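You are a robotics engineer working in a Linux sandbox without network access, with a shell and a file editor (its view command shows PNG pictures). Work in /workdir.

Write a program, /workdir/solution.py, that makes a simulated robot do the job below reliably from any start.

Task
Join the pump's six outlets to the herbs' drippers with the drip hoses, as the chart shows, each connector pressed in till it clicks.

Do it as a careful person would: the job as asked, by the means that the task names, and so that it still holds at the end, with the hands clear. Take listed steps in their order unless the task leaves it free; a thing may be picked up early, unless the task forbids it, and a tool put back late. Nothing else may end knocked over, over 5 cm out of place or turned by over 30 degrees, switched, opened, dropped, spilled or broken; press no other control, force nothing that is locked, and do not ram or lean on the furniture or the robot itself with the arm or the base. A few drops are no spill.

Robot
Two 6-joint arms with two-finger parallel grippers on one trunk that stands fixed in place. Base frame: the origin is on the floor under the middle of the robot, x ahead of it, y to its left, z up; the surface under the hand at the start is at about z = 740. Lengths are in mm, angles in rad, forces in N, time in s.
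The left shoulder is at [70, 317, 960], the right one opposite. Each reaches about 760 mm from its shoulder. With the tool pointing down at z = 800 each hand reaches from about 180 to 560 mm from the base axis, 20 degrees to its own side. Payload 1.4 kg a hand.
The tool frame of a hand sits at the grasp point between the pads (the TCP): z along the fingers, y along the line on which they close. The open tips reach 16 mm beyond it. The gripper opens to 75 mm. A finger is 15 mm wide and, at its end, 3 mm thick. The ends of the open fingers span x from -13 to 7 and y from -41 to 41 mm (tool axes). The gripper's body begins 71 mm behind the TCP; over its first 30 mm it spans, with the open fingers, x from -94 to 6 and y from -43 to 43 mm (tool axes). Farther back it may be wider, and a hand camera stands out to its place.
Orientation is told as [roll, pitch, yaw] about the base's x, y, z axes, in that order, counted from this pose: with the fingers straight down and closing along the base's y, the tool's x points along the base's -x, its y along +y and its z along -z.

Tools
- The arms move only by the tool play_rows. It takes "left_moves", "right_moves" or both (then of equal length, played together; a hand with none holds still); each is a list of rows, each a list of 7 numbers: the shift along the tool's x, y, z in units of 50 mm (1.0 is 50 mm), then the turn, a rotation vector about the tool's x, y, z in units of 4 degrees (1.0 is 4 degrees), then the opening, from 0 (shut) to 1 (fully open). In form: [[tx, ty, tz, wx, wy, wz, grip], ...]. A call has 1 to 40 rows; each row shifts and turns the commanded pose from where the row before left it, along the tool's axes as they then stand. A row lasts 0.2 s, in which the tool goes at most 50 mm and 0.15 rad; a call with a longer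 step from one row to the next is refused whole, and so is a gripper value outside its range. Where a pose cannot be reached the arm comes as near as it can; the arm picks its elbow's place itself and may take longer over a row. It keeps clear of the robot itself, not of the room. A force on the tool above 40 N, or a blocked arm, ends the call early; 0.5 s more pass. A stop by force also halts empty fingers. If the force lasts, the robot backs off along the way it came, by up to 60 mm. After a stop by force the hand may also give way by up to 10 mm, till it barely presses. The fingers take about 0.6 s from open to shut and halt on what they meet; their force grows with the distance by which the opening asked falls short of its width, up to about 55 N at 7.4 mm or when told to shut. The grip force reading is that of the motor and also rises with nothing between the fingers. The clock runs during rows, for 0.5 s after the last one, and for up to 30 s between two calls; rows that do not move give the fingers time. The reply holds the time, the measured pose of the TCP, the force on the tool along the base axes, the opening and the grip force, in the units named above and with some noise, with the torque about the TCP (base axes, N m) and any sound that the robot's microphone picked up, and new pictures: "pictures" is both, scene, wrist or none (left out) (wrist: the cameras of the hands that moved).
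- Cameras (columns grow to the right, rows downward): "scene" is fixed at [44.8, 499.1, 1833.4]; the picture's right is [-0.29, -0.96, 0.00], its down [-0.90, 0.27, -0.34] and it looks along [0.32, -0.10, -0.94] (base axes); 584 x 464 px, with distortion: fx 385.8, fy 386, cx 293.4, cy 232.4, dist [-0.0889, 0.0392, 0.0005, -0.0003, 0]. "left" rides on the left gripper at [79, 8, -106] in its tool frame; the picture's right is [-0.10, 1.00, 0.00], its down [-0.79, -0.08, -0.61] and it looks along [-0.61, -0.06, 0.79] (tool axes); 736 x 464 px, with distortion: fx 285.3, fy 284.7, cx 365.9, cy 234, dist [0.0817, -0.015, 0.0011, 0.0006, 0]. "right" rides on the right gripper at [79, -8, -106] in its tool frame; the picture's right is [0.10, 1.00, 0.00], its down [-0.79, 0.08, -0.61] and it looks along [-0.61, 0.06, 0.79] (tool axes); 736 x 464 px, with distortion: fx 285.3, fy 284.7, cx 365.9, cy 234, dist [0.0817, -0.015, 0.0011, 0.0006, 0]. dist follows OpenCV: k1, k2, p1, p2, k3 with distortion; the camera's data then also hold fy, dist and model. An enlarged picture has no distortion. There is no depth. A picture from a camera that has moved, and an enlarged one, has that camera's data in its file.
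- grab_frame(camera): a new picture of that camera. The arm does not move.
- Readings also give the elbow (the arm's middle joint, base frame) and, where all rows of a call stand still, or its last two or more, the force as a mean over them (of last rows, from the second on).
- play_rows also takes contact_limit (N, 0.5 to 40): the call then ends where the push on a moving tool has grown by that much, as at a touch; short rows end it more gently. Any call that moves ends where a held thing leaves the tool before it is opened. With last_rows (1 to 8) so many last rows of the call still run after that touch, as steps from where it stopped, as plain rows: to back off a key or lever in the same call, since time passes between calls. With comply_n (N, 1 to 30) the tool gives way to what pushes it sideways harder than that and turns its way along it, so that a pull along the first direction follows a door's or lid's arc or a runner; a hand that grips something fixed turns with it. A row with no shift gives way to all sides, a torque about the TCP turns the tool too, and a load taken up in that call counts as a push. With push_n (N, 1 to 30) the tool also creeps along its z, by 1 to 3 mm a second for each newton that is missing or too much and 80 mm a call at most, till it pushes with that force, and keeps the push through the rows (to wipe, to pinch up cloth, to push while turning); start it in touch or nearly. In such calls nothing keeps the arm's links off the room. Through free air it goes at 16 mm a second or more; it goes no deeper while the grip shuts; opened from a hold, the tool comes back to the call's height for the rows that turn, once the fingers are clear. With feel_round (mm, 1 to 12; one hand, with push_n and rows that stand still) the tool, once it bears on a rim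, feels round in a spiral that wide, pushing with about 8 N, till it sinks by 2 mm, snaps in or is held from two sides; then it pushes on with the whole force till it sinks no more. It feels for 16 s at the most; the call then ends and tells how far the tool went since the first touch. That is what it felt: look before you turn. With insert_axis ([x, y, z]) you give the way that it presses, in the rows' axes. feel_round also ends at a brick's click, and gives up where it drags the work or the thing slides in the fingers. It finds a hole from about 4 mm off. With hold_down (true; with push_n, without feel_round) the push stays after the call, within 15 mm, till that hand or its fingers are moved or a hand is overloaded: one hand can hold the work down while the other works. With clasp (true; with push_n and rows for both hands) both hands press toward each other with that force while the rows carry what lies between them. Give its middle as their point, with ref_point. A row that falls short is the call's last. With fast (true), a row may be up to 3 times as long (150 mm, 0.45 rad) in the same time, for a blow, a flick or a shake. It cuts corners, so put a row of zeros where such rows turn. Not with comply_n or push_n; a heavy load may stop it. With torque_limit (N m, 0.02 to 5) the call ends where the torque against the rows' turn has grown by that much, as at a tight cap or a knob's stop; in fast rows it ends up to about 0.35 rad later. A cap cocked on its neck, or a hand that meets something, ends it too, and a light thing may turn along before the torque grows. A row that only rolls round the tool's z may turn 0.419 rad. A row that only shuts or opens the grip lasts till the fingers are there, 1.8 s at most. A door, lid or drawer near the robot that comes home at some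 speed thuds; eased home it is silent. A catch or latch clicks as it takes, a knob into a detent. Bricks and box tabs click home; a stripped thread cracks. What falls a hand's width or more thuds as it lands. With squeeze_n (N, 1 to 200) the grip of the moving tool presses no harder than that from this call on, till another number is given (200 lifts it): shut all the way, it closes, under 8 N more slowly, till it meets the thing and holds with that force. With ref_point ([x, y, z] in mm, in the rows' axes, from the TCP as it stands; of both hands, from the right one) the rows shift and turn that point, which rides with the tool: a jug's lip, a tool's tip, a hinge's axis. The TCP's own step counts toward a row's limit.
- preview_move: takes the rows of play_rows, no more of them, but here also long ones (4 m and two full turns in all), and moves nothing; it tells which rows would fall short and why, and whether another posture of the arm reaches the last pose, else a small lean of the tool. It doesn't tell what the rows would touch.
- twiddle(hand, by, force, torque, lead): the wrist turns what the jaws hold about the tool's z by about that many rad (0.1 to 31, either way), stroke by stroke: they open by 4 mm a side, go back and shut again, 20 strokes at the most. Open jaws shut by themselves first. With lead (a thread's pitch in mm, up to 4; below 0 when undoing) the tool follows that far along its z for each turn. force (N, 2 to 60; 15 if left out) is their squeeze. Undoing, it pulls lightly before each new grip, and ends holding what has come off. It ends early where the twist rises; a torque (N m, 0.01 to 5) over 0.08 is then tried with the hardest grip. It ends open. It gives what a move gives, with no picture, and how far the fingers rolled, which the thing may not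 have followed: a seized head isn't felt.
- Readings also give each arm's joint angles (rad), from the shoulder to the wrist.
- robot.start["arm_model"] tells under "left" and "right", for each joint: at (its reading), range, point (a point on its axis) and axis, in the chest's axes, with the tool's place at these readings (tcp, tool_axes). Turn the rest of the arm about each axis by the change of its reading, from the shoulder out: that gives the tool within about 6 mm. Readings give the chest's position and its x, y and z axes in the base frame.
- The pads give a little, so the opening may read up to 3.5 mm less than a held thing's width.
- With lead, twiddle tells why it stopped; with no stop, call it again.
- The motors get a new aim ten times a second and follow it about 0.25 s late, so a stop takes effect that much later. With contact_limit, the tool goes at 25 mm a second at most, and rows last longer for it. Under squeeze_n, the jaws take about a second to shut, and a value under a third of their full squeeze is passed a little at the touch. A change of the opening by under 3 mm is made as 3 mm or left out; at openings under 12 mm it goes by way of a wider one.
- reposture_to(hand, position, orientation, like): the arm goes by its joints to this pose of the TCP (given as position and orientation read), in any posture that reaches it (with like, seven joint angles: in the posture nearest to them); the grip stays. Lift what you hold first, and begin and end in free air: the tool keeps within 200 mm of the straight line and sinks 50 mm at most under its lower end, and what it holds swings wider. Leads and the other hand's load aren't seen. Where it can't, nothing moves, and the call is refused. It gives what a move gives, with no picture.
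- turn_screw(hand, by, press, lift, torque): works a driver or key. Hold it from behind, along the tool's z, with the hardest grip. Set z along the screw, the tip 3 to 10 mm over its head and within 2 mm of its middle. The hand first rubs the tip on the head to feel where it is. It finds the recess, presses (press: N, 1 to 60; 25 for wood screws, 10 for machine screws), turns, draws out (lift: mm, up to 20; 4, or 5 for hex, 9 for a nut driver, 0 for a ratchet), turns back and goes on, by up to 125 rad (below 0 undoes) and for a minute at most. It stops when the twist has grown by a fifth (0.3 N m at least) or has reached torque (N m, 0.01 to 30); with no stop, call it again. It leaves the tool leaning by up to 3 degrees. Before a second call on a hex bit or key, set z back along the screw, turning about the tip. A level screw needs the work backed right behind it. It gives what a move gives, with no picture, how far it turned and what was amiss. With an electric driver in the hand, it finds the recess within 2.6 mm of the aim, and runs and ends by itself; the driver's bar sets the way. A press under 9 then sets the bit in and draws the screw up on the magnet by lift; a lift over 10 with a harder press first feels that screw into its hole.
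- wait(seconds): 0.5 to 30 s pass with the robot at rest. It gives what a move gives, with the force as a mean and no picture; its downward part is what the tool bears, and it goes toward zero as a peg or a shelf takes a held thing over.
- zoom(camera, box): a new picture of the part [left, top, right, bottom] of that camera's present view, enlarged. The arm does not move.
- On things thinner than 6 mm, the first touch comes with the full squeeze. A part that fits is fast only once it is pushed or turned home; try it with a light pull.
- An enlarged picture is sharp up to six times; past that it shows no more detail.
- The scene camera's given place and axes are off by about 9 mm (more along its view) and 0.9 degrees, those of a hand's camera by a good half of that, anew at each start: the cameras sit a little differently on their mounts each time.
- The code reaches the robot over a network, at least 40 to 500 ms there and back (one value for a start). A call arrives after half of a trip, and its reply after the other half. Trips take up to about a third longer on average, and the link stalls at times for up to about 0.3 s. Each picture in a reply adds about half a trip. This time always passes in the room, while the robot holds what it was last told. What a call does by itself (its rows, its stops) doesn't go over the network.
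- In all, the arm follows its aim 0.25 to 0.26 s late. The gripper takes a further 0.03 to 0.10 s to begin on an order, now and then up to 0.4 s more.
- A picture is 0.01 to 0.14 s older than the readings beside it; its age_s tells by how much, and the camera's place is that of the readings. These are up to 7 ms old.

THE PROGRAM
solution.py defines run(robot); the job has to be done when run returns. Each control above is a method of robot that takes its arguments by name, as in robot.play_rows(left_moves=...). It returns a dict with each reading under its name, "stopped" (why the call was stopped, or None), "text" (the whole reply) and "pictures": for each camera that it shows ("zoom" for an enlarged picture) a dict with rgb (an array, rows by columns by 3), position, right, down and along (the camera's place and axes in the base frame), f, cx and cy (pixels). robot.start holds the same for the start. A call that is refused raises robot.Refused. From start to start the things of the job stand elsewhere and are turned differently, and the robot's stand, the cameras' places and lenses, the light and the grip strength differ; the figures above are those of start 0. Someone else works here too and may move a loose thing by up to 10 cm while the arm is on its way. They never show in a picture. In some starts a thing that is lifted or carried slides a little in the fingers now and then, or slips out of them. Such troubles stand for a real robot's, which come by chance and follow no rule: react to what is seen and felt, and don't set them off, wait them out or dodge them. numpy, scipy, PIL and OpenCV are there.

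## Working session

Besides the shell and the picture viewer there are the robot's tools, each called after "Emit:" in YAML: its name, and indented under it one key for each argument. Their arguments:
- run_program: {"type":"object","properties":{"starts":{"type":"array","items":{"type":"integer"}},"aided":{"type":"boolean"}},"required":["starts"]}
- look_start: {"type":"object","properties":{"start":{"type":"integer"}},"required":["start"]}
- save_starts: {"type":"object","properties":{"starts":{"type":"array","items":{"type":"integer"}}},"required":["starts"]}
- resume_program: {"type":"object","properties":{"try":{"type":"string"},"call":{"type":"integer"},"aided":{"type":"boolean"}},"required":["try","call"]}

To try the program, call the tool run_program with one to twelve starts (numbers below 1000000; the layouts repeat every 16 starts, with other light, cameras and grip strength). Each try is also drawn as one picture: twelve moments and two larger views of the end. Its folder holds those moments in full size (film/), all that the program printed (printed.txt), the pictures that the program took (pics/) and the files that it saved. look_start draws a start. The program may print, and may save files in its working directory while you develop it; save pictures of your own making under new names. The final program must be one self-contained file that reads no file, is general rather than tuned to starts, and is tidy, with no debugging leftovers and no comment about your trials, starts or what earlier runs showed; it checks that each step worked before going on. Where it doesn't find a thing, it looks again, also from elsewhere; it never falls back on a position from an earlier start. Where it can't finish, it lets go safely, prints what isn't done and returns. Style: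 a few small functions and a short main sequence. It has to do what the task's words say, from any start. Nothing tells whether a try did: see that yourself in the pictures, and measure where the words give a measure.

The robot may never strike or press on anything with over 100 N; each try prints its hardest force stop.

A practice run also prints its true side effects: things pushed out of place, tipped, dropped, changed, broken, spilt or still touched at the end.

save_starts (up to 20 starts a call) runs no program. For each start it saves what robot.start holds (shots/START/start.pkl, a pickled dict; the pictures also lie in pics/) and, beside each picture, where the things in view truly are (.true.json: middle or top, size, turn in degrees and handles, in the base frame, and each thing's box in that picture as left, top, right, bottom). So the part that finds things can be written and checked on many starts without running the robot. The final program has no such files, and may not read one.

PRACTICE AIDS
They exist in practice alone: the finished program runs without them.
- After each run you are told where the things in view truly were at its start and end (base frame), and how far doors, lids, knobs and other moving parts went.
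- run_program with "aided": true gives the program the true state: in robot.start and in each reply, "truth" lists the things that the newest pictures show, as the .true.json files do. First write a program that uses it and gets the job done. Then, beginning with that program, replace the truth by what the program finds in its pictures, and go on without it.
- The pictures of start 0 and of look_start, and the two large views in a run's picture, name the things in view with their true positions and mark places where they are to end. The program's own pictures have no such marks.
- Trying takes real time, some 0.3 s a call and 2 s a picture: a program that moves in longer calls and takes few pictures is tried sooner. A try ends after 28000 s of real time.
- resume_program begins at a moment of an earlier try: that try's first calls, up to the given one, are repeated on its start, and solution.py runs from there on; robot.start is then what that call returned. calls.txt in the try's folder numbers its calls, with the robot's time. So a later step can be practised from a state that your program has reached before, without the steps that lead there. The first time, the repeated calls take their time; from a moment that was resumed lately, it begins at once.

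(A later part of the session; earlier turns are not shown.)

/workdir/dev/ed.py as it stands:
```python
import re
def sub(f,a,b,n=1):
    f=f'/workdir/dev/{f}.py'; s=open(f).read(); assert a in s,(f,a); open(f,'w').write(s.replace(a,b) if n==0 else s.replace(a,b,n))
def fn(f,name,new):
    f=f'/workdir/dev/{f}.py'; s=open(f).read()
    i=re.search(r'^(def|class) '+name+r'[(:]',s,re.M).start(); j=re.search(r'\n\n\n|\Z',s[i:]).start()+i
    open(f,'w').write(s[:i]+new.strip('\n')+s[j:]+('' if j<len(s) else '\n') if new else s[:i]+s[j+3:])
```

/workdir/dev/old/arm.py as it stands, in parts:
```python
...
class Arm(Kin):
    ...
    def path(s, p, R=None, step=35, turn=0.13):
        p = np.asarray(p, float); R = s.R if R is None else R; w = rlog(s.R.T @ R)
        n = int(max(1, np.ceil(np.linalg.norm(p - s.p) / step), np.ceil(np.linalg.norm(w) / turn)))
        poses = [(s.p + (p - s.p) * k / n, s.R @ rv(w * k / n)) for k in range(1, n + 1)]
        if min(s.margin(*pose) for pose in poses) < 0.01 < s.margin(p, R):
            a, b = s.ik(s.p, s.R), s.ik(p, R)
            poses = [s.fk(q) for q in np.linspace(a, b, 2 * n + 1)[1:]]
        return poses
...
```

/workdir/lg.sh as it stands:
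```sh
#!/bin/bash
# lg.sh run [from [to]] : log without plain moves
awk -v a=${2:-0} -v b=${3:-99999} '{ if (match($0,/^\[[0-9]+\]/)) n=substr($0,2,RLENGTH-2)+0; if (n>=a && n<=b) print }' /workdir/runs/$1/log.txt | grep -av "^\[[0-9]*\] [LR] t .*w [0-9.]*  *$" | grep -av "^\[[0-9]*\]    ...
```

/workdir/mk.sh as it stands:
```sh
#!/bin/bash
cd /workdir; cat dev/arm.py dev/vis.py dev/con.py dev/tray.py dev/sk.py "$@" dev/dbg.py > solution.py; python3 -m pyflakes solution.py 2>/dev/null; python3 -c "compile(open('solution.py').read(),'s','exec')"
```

Emit:
run_program:
  starts: [3,18,115,114,131,130]
  aided: true

```text
start 3: the program ran to its end; ended at 333 s after 180 calls; force stops 0; side effects: none; picture: runs/048_start3/film.png
truly, at the start (base frame, mm): drip hose middle [426.0, -112.0, 742.0]; hose connector middle [342.0, -157.0, 747.0], turned 104.0 degrees; hose connector middle [331.0, -118.0, 747.0], turned -72.0 degrees; drip hose middle [427.0, 619.0, 744.0]; hose connector middle [386.0, 705.0, 747.0], turned 11.0 degrees; hose connector middle [424.0, 715.0, 747.0], turned 15.0 degrees; drip hose middle [482.0, 613.0, 742.0]; hose connector middle [460.0, 706.0, 747.0], turned -2.0 degrees; hose connector middle [500.0, 706.0, 747.0], turned -177.0 degrees; drip hose middle [556.0, 624.0, 742.0]; hose connector middle [534.0, 716.0, 747.0], turned -1.0 degrees; hose connector middle [574.0, 717.0, 747.0], turned -176.0 degrees; drip hose middle [547.0, 64.0, 745.0]; hose connector middle [475.0, 3.0, 747.0], turned -60.0 degrees; hose connector middle [454.0, 37.0, 747.0], turned 123.0 degrees; drip hose middle [590.0, -178.0, 742.0]
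truly, at the end (base frame, mm): drip hose middle [427.0, -117.0, 743.0]; hose connector middle [341.0, -157.0, 747.0], turned 75.0 degrees; hose connector middle [331.0, -118.0, 747.0], turned -68.0 degrees; drip hose middle [427.0, 619.0, 744.0]; hose connector middle [386.0, 705.0, 747.0], turned 11.0 degrees; hose connector middle [424.0, 715.0, 747.0], turned 15.0 degrees; drip hose middle [482.0, 613.0, 742.0]; hose connector middle [460.0, 706.0, 747.0], turned -2.0 degrees; hose connector middle [500.0, 706.0, 747.0], turned -177.0 degrees; drip hose middle [556.0, 624.0, 742.0]; hose connector middle [534.0, 716.0, 747.0], turned -1.0 degrees; hose connector middle [574.0, 717.0, 747.0], turned -176.0 degrees; drip hose middle [584.0, -116.0, 745.0]; hose connector middle [557.0, -242.0, 748.0], turned 57.0 degrees; hose connector middle [520.0, -135.0, 747.0], turned 157.0 degrees; drip hose middle [590.0, -178.0, 743.0]

start 18: the program ran to its end; ended at 165 s after 113 calls; force stops 0; side effects: none; picture: runs/048_start18/film.png
truly, at the start (base frame, mm): drip hose middle [377.0, -65.0, 742.0]; hose connector middle [282.0, -78.0, 747.0], turned 83.0 degrees; hose connector middle [285.0, -38.0, 747.0], turned -92.0 degrees; drip hose middle [299.0, 645.0, 742.0]; hose connector middle [316.0, 739.0, 747.0], turned -25.0 degrees; hose connector middle [354.0, 724.0, 747.0], turned 160.0 degrees; drip hose middle [430.0, 663.0, 742.0]; hose connector middle [410.0, 756.0, 747.0], turned -2.0 degrees; hose connector middle [450.0, 756.0, 747.0], turned -178.0 degrees; drip hose middle [506.0, 684.0, 742.0]; hose connector middle [483.0, 777.0, 747.0], turned 0.0 degrees; hose connector middle [523.0, 778.0, 747.0], turned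 -176.0 degrees; drip hose middle [470.0, 62.0, 744.0]; hose connector middle [377.0, 46.0, 747.0], turned -70.0 degrees; hose connector middle [376.0, 85.0, 747.0], turned 94.0 degrees; drip hose middle [454.0, -164.0, 742.0]
truly, at the end (base frame, mm): drip hose middle [376.0, -72.0, 743.0]; hose connector middle [282.0, -78.0, 747.0], turned 0.0 degrees; hose connector middle [286.0, -38.0, 747.0], turned -91.0 degrees; drip hose middle [299.0, 645.0, 742.0]; hose connector middle [316.0, 739.0, 747.0], turned -25.0 degrees; hose connector middle [354.0, 724.0, 747.0], turned 160.0 degrees; drip hose middle [430.0, 663.0, 742.0]; hose connector middle [410.0, 756.0, 747.0], turned -2.0 degrees; hose connector middle [450.0, 756.0, 747.0], turned -178.0 degrees; drip hose middle [506.0, 684.0, 742.0]; hose connector middle [483.0, 777.0, 747.0], turned 0.0 degrees; hose connector middle [523.0, 778.0, 747.0], turned -176.0 degrees; drip hose middle [513.0, -60.0, 744.0]; hose connector middle [470.0, -184.0, 748.0], turned 42.0 degrees; hose connector middle [419.0, -38.0, 747.0], turned -63.0 degrees; drip hose middle [454.0, -164.0, 743.0]

start 115: the program ran to its end; ended at 386 s after 182 calls; force stops 0; side effects: none; picture: runs/048_start115/film.png
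truly, at the start (base frame, mm): drip hose middle [426.0, -112.0, 742.0]; hose connector middle [342.0, -157.0, 747.0], turned 104.0 degrees; hose connector middle [331.0, -118.0, 747.0], turned -72.0 degrees; drip hose middle [427.0, 619.0, 744.0]; hose connector middle [386.0, 705.0, 747.0], turned 11.0 degrees; hose connector middle [424.0, 715.0, 747.0], turned 15.0 degrees; drip hose middle [482.0, 613.0, 742.0]; hose connector middle [460.0, 706.0, 747.0], turned -2.0 degrees; hose connector middle [500.0, 706.0, 747.0], turned -177.0 degrees; drip hose middle [556.0, 624.0, 742.0]; hose connector middle [534.0, 716.0, 747.0], turned -1.0 degrees; hose connector middle [574.0, 717.0, 747.0], turned -176.0 degrees; drip hose middle [547.0, 64.0, 745.0]; hose connector middle [475.0, 3.0, 747.0], turned -60.0 degrees; hose connector middle [454.0, 37.0, 747.0], turned 123.0 degrees; drip hose middle [590.0, -178.0, 742.0]
truly, at the end (base frame, mm): drip hose middle [427.0, -116.0, 743.0]; hose connector middle [341.0, -157.0, 747.0], turned 74.0 degrees; hose connector middle [331.0, -118.0, 747.0], turned -67.0 degrees; drip hose middle [427.0, 619.0, 744.0]; hose connector middle [386.0, 705.0, 747.0], turned 11.0 degrees; hose connector middle [424.0, 715.0, 747.0], turned 15.0 degrees; drip hose middle [482.0, 613.0, 742.0]; hose connector middle [460.0, 706.0, 747.0], turned -2.0 degrees; hose connector middle [500.0, 706.0, 747.0], turned -177.0 degrees; drip hose middle [556.0, 624.0, 742.0]; hose connector middle [534.0, 716.0, 747.0], turned -1.0 degrees; hose connector middle [574.0, 717.0, 747.0], turned -176.0 degrees; drip hose middle [584.0, -115.0, 745.0]; hose connector middle [552.0, -238.0, 748.0], turned 47.0 degrees; hose connector middle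 [532.0, -140.0, 747.0], turned 164.0 degrees; drip hose middle [590.0, -179.0, 743.0]

start 114: the program ran to its end; ended at 141 s after 113 calls; force stops 0; side effects: none; picture: runs/048_start114/film.png
truly, at the start (base frame, mm): drip hose middle [377.0, -65.0, 742.0]; hose connector middle [282.0, -78.0, 747.0], turned 83.0 degrees; hose connector middle [285.0, -38.0, 747.0], turned -92.0 degrees; drip hose middle [299.0, 645.0, 742.0]; hose connector middle [316.0, 739.0, 747.0], turned -25.0 degrees; hose connector middle [354.0, 724.0, 747.0], turned 160.0 degrees; drip hose middle [430.0, 663.0, 742.0]; hose connector middle [410.0, 756.0, 747.0], turned -2.0 degrees; hose connector middle [450.0, 756.0, 747.0], turned -178.0 degrees; drip hose middle [506.0, 684.0, 742.0]; hose connector middle [483.0, 777.0, 747.0], turned 0.0 degrees; hose connector middle [523.0, 778.0, 747.0], turned -176.0 degrees; drip hose middle [470.0, 62.0, 744.0]; hose connector middle [377.0, 46.0, 747.0], turned -70.0 degrees; hose connector middle [376.0, 85.0, 747.0], turned 94.0 degrees; drip hose middle [454.0, -164.0, 742.0]
truly, at the end (base frame, mm): drip hose middle [376.0, -74.0, 743.0]; hose connector middle [282.0, -78.0, 747.0], turned 26.0 degrees; hose connector middle [286.0, -38.0, 747.0], turned -91.0 degrees; drip hose middle [299.0, 645.0, 742.0]; hose connector middle [316.0, 739.0, 747.0], turned -25.0 degrees; hose connector middle [354.0, 724.0, 747.0], turned 160.0 degrees; drip hose middle [430.0, 663.0, 742.0]; hose connector middle [410.0, 756.0, 747.0], turned -2.0 degrees; hose connector middle [450.0, 756.0, 747.0], turned -178.0 degrees; drip hose middle [506.0, 684.0, 742.0]; hose connector middle [483.0, 777.0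, 747.0], turned 0.0 degrees; hose connector middle [523.0, 778.0, 747.0], turned -176.0 degrees; drip hose middle [523.0, -66.0, 744.0]; hose connector middle [471.0, -185.0, 748.0], turned 35.0 degrees; hose connector middle [435.0, -47.0, 747.0], turned 121.0 degrees; drip hose middle [454.0, -165.0, 743.0]

start 131: the program ran to its end; ended at 368 s after 193 calls; force stops 0; side effects: none; picture: runs/048_start131/film.png
truly, at the start (base frame, mm): drip hose middle [426.0, -112.0, 742.0]; hose connector middle [342.0, -157.0, 747.0], turned 104.0 degrees; hose connector middle [331.0, -118.0, 747.0], turned -72.0 degrees; drip hose middle [427.0, 619.0, 744.0]; hose connector middle [386.0, 705.0, 747.0], turned 11.0 degrees; hose connector middle [424.0, 715.0, 747.0], turned 15.0 degrees; drip hose middle [482.0, 613.0, 742.0]; hose connector middle [460.0, 706.0, 747.0], turned -2.0 degrees; hose connector middle [500.0, 706.0, 747.0], turned -177.0 degrees; drip hose middle [556.0, 624.0, 742.0]; hose connector middle [534.0, 716.0, 747.0], turned -1.0 degrees; hose connector middle [574.0, 717.0, 747.0], turned -176.0 degrees; drip hose middle [547.0, 64.0, 745.0]; hose connector middle [475.0, 3.0, 747.0], turned -60.0 degrees; hose connector middle [454.0, 37.0, 747.0], turned 123.0 degrees; drip hose middle [590.0, -178.0, 742.0]
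truly, at the end (base frame, mm): drip hose middle [429.0, -126.0, 743.0]; hose connector middle [341.0, -158.0, 747.0], turned 30.0 degrees; hose connector middle [332.0, -118.0, 747.0], turned -76.0 degrees; drip hose middle [427.0, 619.0, 744.0]; hose connector middle [386.0, 705.0, 747.0], turned 11.0 degrees; hose connector middle [424.0, 715.0, 747.0], turned 15.0 degrees; drip hose middle [482.0, 613.0, 742.0]; hose connector middle [460.0, 706.0, 747.0], turned -2.0 degrees; hose connector middle [500.0, 706.0, 747.0], turned -177.0 degrees; drip hose middle [556.0, 624.0, 742.0]; hose connector middle [534.0, 716.0, 747.0], turned -1.0 degrees; hose connector middle [574.0, 717.0, 747.0], turned -176.0 degrees; drip hose middle [562.0, -90.0, 745.0]; hose connector middle [555.0, -231.0, 748.0], turned 85.0 degrees; hose connector middle [480.0, -84.0, 747.0], turned 135.0 degrees; drip hose middle [590.0, -178.0, 743.0]

start 130: the program ran to its end; ended at 146 s after 93 calls; force stops 0; side effects: none; picture: runs/048_start130/film.png
truly, at the start (base frame, mm): drip hose middle [377.0, -65.0, 742.0]; hose connector middle [282.0, -78.0, 747.0], turned 83.0 degrees; hose connector middle [285.0, -38.0, 747.0], turned -92.0 degrees; drip hose middle [299.0, 645.0, 742.0]; hose connector middle [316.0, 739.0, 747.0], turned -25.0 degrees; hose connector middle [354.0, 724.0, 747.0], turned 160.0 degrees; drip hose middle [430.0, 663.0, 742.0]; hose connector middle [410.0, 756.0, 747.0], turned -2.0 degrees; hose connector middle [450.0, 756.0, 747.0], turned -178.0 degrees; drip hose middle [506.0, 684.0, 742.0]; hose connector middle [483.0, 777.0, 747.0], turned 0.0 degrees; hose connector middle [523.0, 778.0, 747.0], turned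 -176.0 degrees; drip hose middle [470.0, 62.0, 744.0]; hose connector middle [377.0, 46.0, 747.0], turned -70.0 degrees; hose connector middle [376.0, 85.0, 747.0], turned 94.0 degrees; drip hose middle [454.0, -164.0, 742.0]
truly, at the end (base frame, mm): drip hose middle [377.0, -65.0, 742.0]; hose connector middle [282.0, -78.0, 747.0], turned 83.0 degrees; hose connector middle [285.0, -38.0, 747.0], turned -92.0 degrees; drip hose middle [299.0, 645.0, 742.0]; hose connector middle [316.0, 739.0, 747.0], turned -25.0 degrees; hose connector middle [354.0, 724.0, 747.0], turned 160.0 degrees; drip hose middle [430.0, 663.0, 742.0]; hose connector middle [410.0, 756.0, 747.0], turned -2.0 degrees; hose connector middle [450.0, 756.0, 747.0], turned -178.0 degrees; drip hose middle [506.0, 684.0, 742.0]; hose connector middle [483.0, 777.0, 747.0], turned 0.0 degrees; hose connector middle [523.0, 778.0, 747.0], turned -176.0 degrees; drip hose middle [490.0, 44.0, 744.0]; hose connector middle [470.0, -93.0, 747.0], turned -17.0 degrees; hose connector middle [378.0, 104.0, 747.0], turned -91.0 degrees; drip hose middle [454.0, -164.0, 742.0]
<run_path>.Trouble: a hose does not come out of the chart
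```

```bash
cd /workdir; sed -n '/^\[52\]/,$p' runs/048_start130/log.txt | grep -av truth | cut -c1-200 | head -60; for s in 3 131; do echo == $s; W=100 ./lg.sh 048_start$s 55 | awk 'NR%2==1' | head -40; done
```

```text
[52] R t 84.3 2 cmd [372.1  51.1 756.4] err [ 2.2 -1.8  4.6] [-0.4 -0.8  0. ] F [-1.3 -0.9 10.8] w 12.6  
[53] R t 85.7 3 cmd [372.1  51.1 796.4] err [ 1.3 -1.5 -2.7] [-0.1 -0.4  0.1] F [ 0.   1.  -1.4] w 12.6  
[54] R t 88.9 12 cmd [477. -85. 775.] err [ 0.6 -0.1  1.8] [ 0.2 -0.3 -0.4] F [-3.2 -0.4  0.7] w 12.6  
[55] L t 92.3 13 cmd [ 426.    87.5 1010. ] err [-0.6  0.2  0.9] [ 0.1 -0.1  0.2] F [-4.8  1.6 -2.5] w 0.0  
[56] L t 93.7 3 cmd [426.   87.5 930. ] err [ 0.1  1.1 -0.3] [0.3 0.1 0.1] F [ 1.4 -1.4  0.9] w 0.0  
[57] corner [486.    86.19 740.  ] [ -0.01 -12.66   0.  ] 0.769448
[58] L t 95.5 3 cmd [475.7  73.8 870. ] err [ 0.4 -0.1  1.4] [ 0.2 -0.1  0.2] F [-5.5  2.5 -0.4] w 0.0  
[59] corner [485.71  73.54 740.  ] [-5.06  4.84  0.  ] 0.72410774
[60] R t 96.9 1 cmd [476.8 -95.  775. ] err [1.7 0.2 0.6] [ 0.1 -0.2 -0.3] F [0.  0.1 0.7] w 12.6  
[61] corner [480.75  78.49 740.  ] [-0.06 -0.17  0.  ] 0.7452076
[62] R t 98.4 1 cmd [ 476.6 -105.   775. ] err [0.7 0.6 0.1] [ 0.1 -0.2 -0.3] F [ 3.3  1.1 -1.8] w 12.6  
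[63] corner [480.75  78.49 740.  ] [-0.01 -3.61  0.  ] 0.7202639
[64] L t 101.3 9 cmd [518.7  47.3 856.1] err [-1.1  0.2  0.8] [-0.1 -0.2  0.2] F [-2.2  1.2  1.3] w 0.0  
[65] L t 104.6 12 cmd [518.7  47.3 789.1] err [0.4 1.3 1. ] [-0.  -0.3  0.2] F [-0.3 -0.1  1.5] w 0.0  
[66] L t 105.8 2 cmd [518.7  47.6 786.7] err [-0.5  0.5 -0.2] [-0.  -0.1  0.1] F [-3.   2.9  1.1] w 0.0  
[67] L t 107.1 2 cmd [518.7  47.6 784.1] err [ 0.1  0.5 -0.1] [-0.  -0.1  0.1] F [-1.9  0.6 -0.3] w 0.0  
[68] L t 108.3 2 cmd [518.7  47.6 781.5] err [0.2 0.8 1.5] [-0.1 -0.1  0.2] F [-0.5  0.5  1. ] w 0.0  
[69] L t 109.5 2 cmd [518.7  47.6 778.9] err [-0.4  0.2  0.4] [-0.  -0.1  0. ] F [-2.5  1.6  0.4] w 0.0  
[70] L t 110.7 2 cmd [518.7  47.6 776.3] err [0.2 0.8 1.1] [-0.1 -0.2  0.1] F [-0.9  1.3  1.4] w 0.0  
[71] L t 111.9 2 cmd [518.7  47.6 773.7] err [-0.6  0.8  0.4] [-0.1 -0.2  0. ] F [0.8 0.1 1.4] w 0.0  
[72] L t 113.0 2 cmd [518.7  47.6 771.1] err [-0.1  1.   0.4] [-0.  -0.1  0.1] F [-1.6  0.3  0.9] w 0.0  
[73] L t 114.3 2 cmd [518.7  47.6 768.5] err [-0.5  0.   0.5] [-0.  -0.1  0. ] F [-3.3  3.   1.1] w 0.0  
[74] L t 115.5 2 cmd [518.7  47.6 765.9] err [-0.2  0.4  1.3] [-0.  -0.1  0.1] F [-0.7 -0.6  1.2] w 0.0  
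[75] L t 116.7 2 cmd [518.7  47.6 763.3] err [-0.9  0.   0.7] [ 0.  -0.1  0. ] F [-1.7  1.2  3. ] w 0.0  
[76] L t 117.9 2 cmd [518.7  47.6 760.7] err [-0.1  1.   3. ] [ 0.3 -0.2  0.2] F [-1.4 -0.1  5.9] w 0.0  
[77] L t 121.0 12 cmd [500.4  73.  783.7] err [ 0.8 -2.5  1. ] [-0.5 -0.2 -0.1] F [ 1.4 -3.5 -0.7] w 0.0  
[78] loose 200 0.6253454014375245 [ 3.3  1.1 -1.8]
[80] R t 123.1 2 cmd [ 476. -130.  775.] err [ 0.5  0.1 -0.3] [ 0.1 -0.1 -0.3] F [-2.6  0.5  0.1] w 12.6  
[80] loose 225.0 0.11401533259998153 [-2.6  0.5  0.1]
[82] R t 124.7 2 cmd [ 475.5 -155.   775. ] err [ 0.6  1.3 -0.3] [ 0.3 -0.2 -0.2] F [ 2.2  1.1 -0.4] w 12.6  
[82] loose 250.0 1.3109277706504332 [ 2.2  1.1 -0.4]
[84] R t 126.3 2 cmd [ 477.2 -103.7  768. ] err [-1.6 -0.8  0. ] [ 0.4 -0.1  0. ] F [-3.3 -0.4  1.2] w 12.6  
[85] R t 127.8 2 cmd [ 477.2 -103.7  768. ] err [-0.6 -0.4  0.5] [ 0.1 -0.4  0. ] F [-0.8  0.4 -0.2] w 26.5  
[86] R t 129.5 5 cmd [ 471.  -138.5  843.4] err [-0.1  0.  -1.2] [-0.3 -0.3 -0.1] F [ 0.4  0.6 -1.6] w 26.5  
[87] R t 134.3 20 cmd [ 326.1 -346.8 1060. ] err [ 0.3 -0.7 -1.8] [0.  0.1 0.2] F [ 0.6 -0.1 -0.9] w 26.5  
[88] L t 135.7 2 cmd [500.4  73.  783.7] err [ 1.5 -3.4  1.1] [-1.1 -0.2 -0.3] F [-1.8 -1.  -0.4] w 25.8  
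[89] L t 137.5 5 cmd [465.4  64.5 858.4] err [-0.2 -0.2 -1.6] [-0.1  0.1 -0. ] F [ 2.2 -1.1 -2. ] w 26.0  
[90] L t 142.1 19 cmd [ 251.1  491.  1060. ] err [2.3 0.3 1.3] [ 0.3 -0.1  0. ] F [0.4 0.7 1.2] w 26.0  
[91] R t 144.5 8 cmd [ 250.7  -87.9 1020. ] err [ 0.8 -0.4  2.1] [-0.  -0.2  0. ] F [-0.5 -2.2 -2.6] w 0.0  
[92] corner [486.    86.19 740.  ] [ 0.06 14.9   0.  ] 0.8528435
[92] passes the corner at -303.1672647106999
[92] passes the corner at -245.18439276132213
[92] passes the corner at -2.152067763881508
[93] CAUGHT [(array([371.8 ,  94.08, 755.29]), array([-1.  , -0.03,  0.01])), (array([286.36, -42.52, 746.6 ]), array([-1.  ,  0.07, -0.01]))] [ 180.37 -230.13    0.  ]
[93] Traceback (most recent call last):
  File "solution.py", line 1561, in run
    try: _run(Spy(robot))
         ~~~~^^^^^^^^^^^^
  File "solution.py", line 1500, in run
    free_caught(right, left, planter)
    ~~~~~~~~~~~^^^^^^^^^^^^^^^^^^^^^^
  File "solution.py", line 1386, in free_caught
    raise Trouble('a hose does not come out of the chart')
<run_path>.Trouble: a hose does not come out of the chart

== 3
[56] corner [562.43 76.92 740. ] [-40.31 -21.22 0. ] 0.9008518
[60] corner [523.56 51.85 740. ] [ 0.73 -0.16 0. ] 0.91349626
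[64] corner [523.56 51.85 740. ] [ 0.49 -0.22 0. ] 0.89218014
[68] corner [523.56 51.85 740. ] [ 0.33 -0.63 0. ] 0.8856769
[72] corner [523.56 51.85 740. ] [ 4.05 -8.86 0. ] 0.8582181
[97] loose 275.0 11.922474818391818 [-4.7 7.1 -0.1]
[101] loose 300.96612683959296 14.779847471702665 [ 4.9 6. -1.6]
[105] loose 319.5546152469333 18.482961041594137 [ 3.7 8.5 -2.4]
[109] loose 328.8992928312305 21.516400734501843 [ 5. 9.3 -3.6]
[113] loose 332.7771871286275 19.629064130688278 [ 3.2 8.3 -1.1]
[117] loose 341.558918136043 21.156079069686783 [ 5.5 8.2 -3.3]
[121] loose 343.8059645135949 20.49239718868197 [ 5.5 7.9 -2.5]
[125] loose 347.7427801873887 20.808844825042286 [ 5.5 8.5 -2.7]
[129] loose 350.2615749874494 20.96180136490779 [ 5.7 7.9 -2.2]
[133] loose 353.59626755790583 19.612647996413884 [ 5.7 9.5 -2.2]
[137] loose 358.4064572546541 21.415331279908266 [ 5.4 8.8 -2.9]
[141] loose 359.06943798744487 19.503244366000953 [ 6.1 6.8 -2.4]
[145] loose 364.9447469518588 20.124361839675938 [ 5.1 9.2 -2.3]
[149] loose 371.08426908430954 22.642398942875772 [ 1.6 8.8 -0.4]
[153] loose 370.7761731880396 21.57151817724023 [ 2.9 8.6 -1.8]
[157] loose 373.4941428777804 21.677218656940845 [ 2.9 9.6 -1.5]
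[161] loose 375.43802396419824 21.714272794963744 [ 6. 7.4 -2.7]
[165] loose 377.0801291852111 19.60734476955258 [ 0.5 10.2 -0.4]
[169] loose 380.32299474055003 2.3780639102592347 [ 3.9 -0.8 -0.3]
[179] passes the corner at -151.58440833904024
[179] passes the corner at -282.44890026703047
[179] passes the corner at -234.80575339291363
== 131
[56] corner [563.46 73.61 740. ] [-44.96 -11.19 0. ] 0.90729475
[60] corner [524.09 53.41 740. ] [-1.38 0.43 0. ] 0.8982339
[64] corner [524.09 53.41 740. ] [-2.45 0.79 0. ] 0.92100596
[68] corner [524.09 53.41 740. ] [-2.58 0.85 0. ] 0.912945
[72] corner [524.09 53.41 740. ] [ 0.75 -6.97 0. ] 0.88729763
[95] loose 275.0 14.036233288150758 [-2.8 7. -0.1]
[99] loose 298.3384471996989 16.793563882041013 [ 4.3 6.7 -2.2]
[103] loose 311.4043266759292 20.1042585204136 [ 4.3 7.7 -1.9]
[107] loose 317.9849777793898 20.543989770955193 [ 4.1 8.4 -1.9]
[111] loose 321.90214093966057 20.655934267248803 [ 5.1 9. -3.2]
[115] loose 326.4557252104809 19.197242260281257 [ 4.3 9. -2.6]
[119] loose 333.116173538829 20.487862468897443 [ 6. 8.8 -3.5]
[123] loose 338.26801791229343 21.886442394860563 [ 3.7 8.1 -2.6]
[127] loose 339.00885895255243 20.544076311523952 [ 5.4 8.9 -3.2]
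[131] loose 341.6841986555282 21.160174315483935 [ 4.7 7.9 -2.3]
[135] loose 343.4839301970444 22.13206682242121 [ 2. 9. -0.8]
[139] loose 345.4105701848326 22.6794882309776 [ 3.2 8.4 -0.7]
[143] loose 346.28535053454704 22.246176557599938 [ 4.8 8.1 -2.6]
[147] loose 348.5410974558404 22.156636120119465 [ 5.4 6.9 -3.1]
[151] loose 350.0633797449616 21.695596351280503 [ 5.2 8.2 -2.2]
[155] loose 352.1100279686608 20.850370756469076 [ 4.9 7.2 -1.7]
[159] loose 354.6131638569193 20.19398978852313 [-5.9 11.3 0.2]
[163] loose 356.52153499229706 20.923682193539477 [ 3.8 7.6 -2.6]
[167] loose 358.070721712034 20.832339816466014 [ 5.8 8.4 -2.6]
[171] loose 360.9014152569487 22.207125423493682 [ 5. 8.8 -2.9]
[175] loose 359.1615196763103 22.45534498573136 [ 5.6 7.4 -2. ]
[179] loose 359.3894082449291 20.738256175717616 [ 5.8 7.5 -2.6]
[192] corner [563.46 73.61 740. ] [43.14 26.24 0. ] 0.96897346
[192] passes the corner at -286.6953668270301
[192] passes the corner at -81.37276310716443
```

```bash
cd /workdir; python3 - <<'E'
import sys; sys.path.insert(0,'dev')
from ed import sub, fn
sub('job',"    slack = length\n","")
sub('job',"if length > slack + 40 and lag < 4:","if length > 345 and lag < 4:")
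sub('job',"back - self.corner[0], left","back - min(self.corner[0], 180), left")
E
./mk.sh dev/job.py
```

```text
(no output)
```

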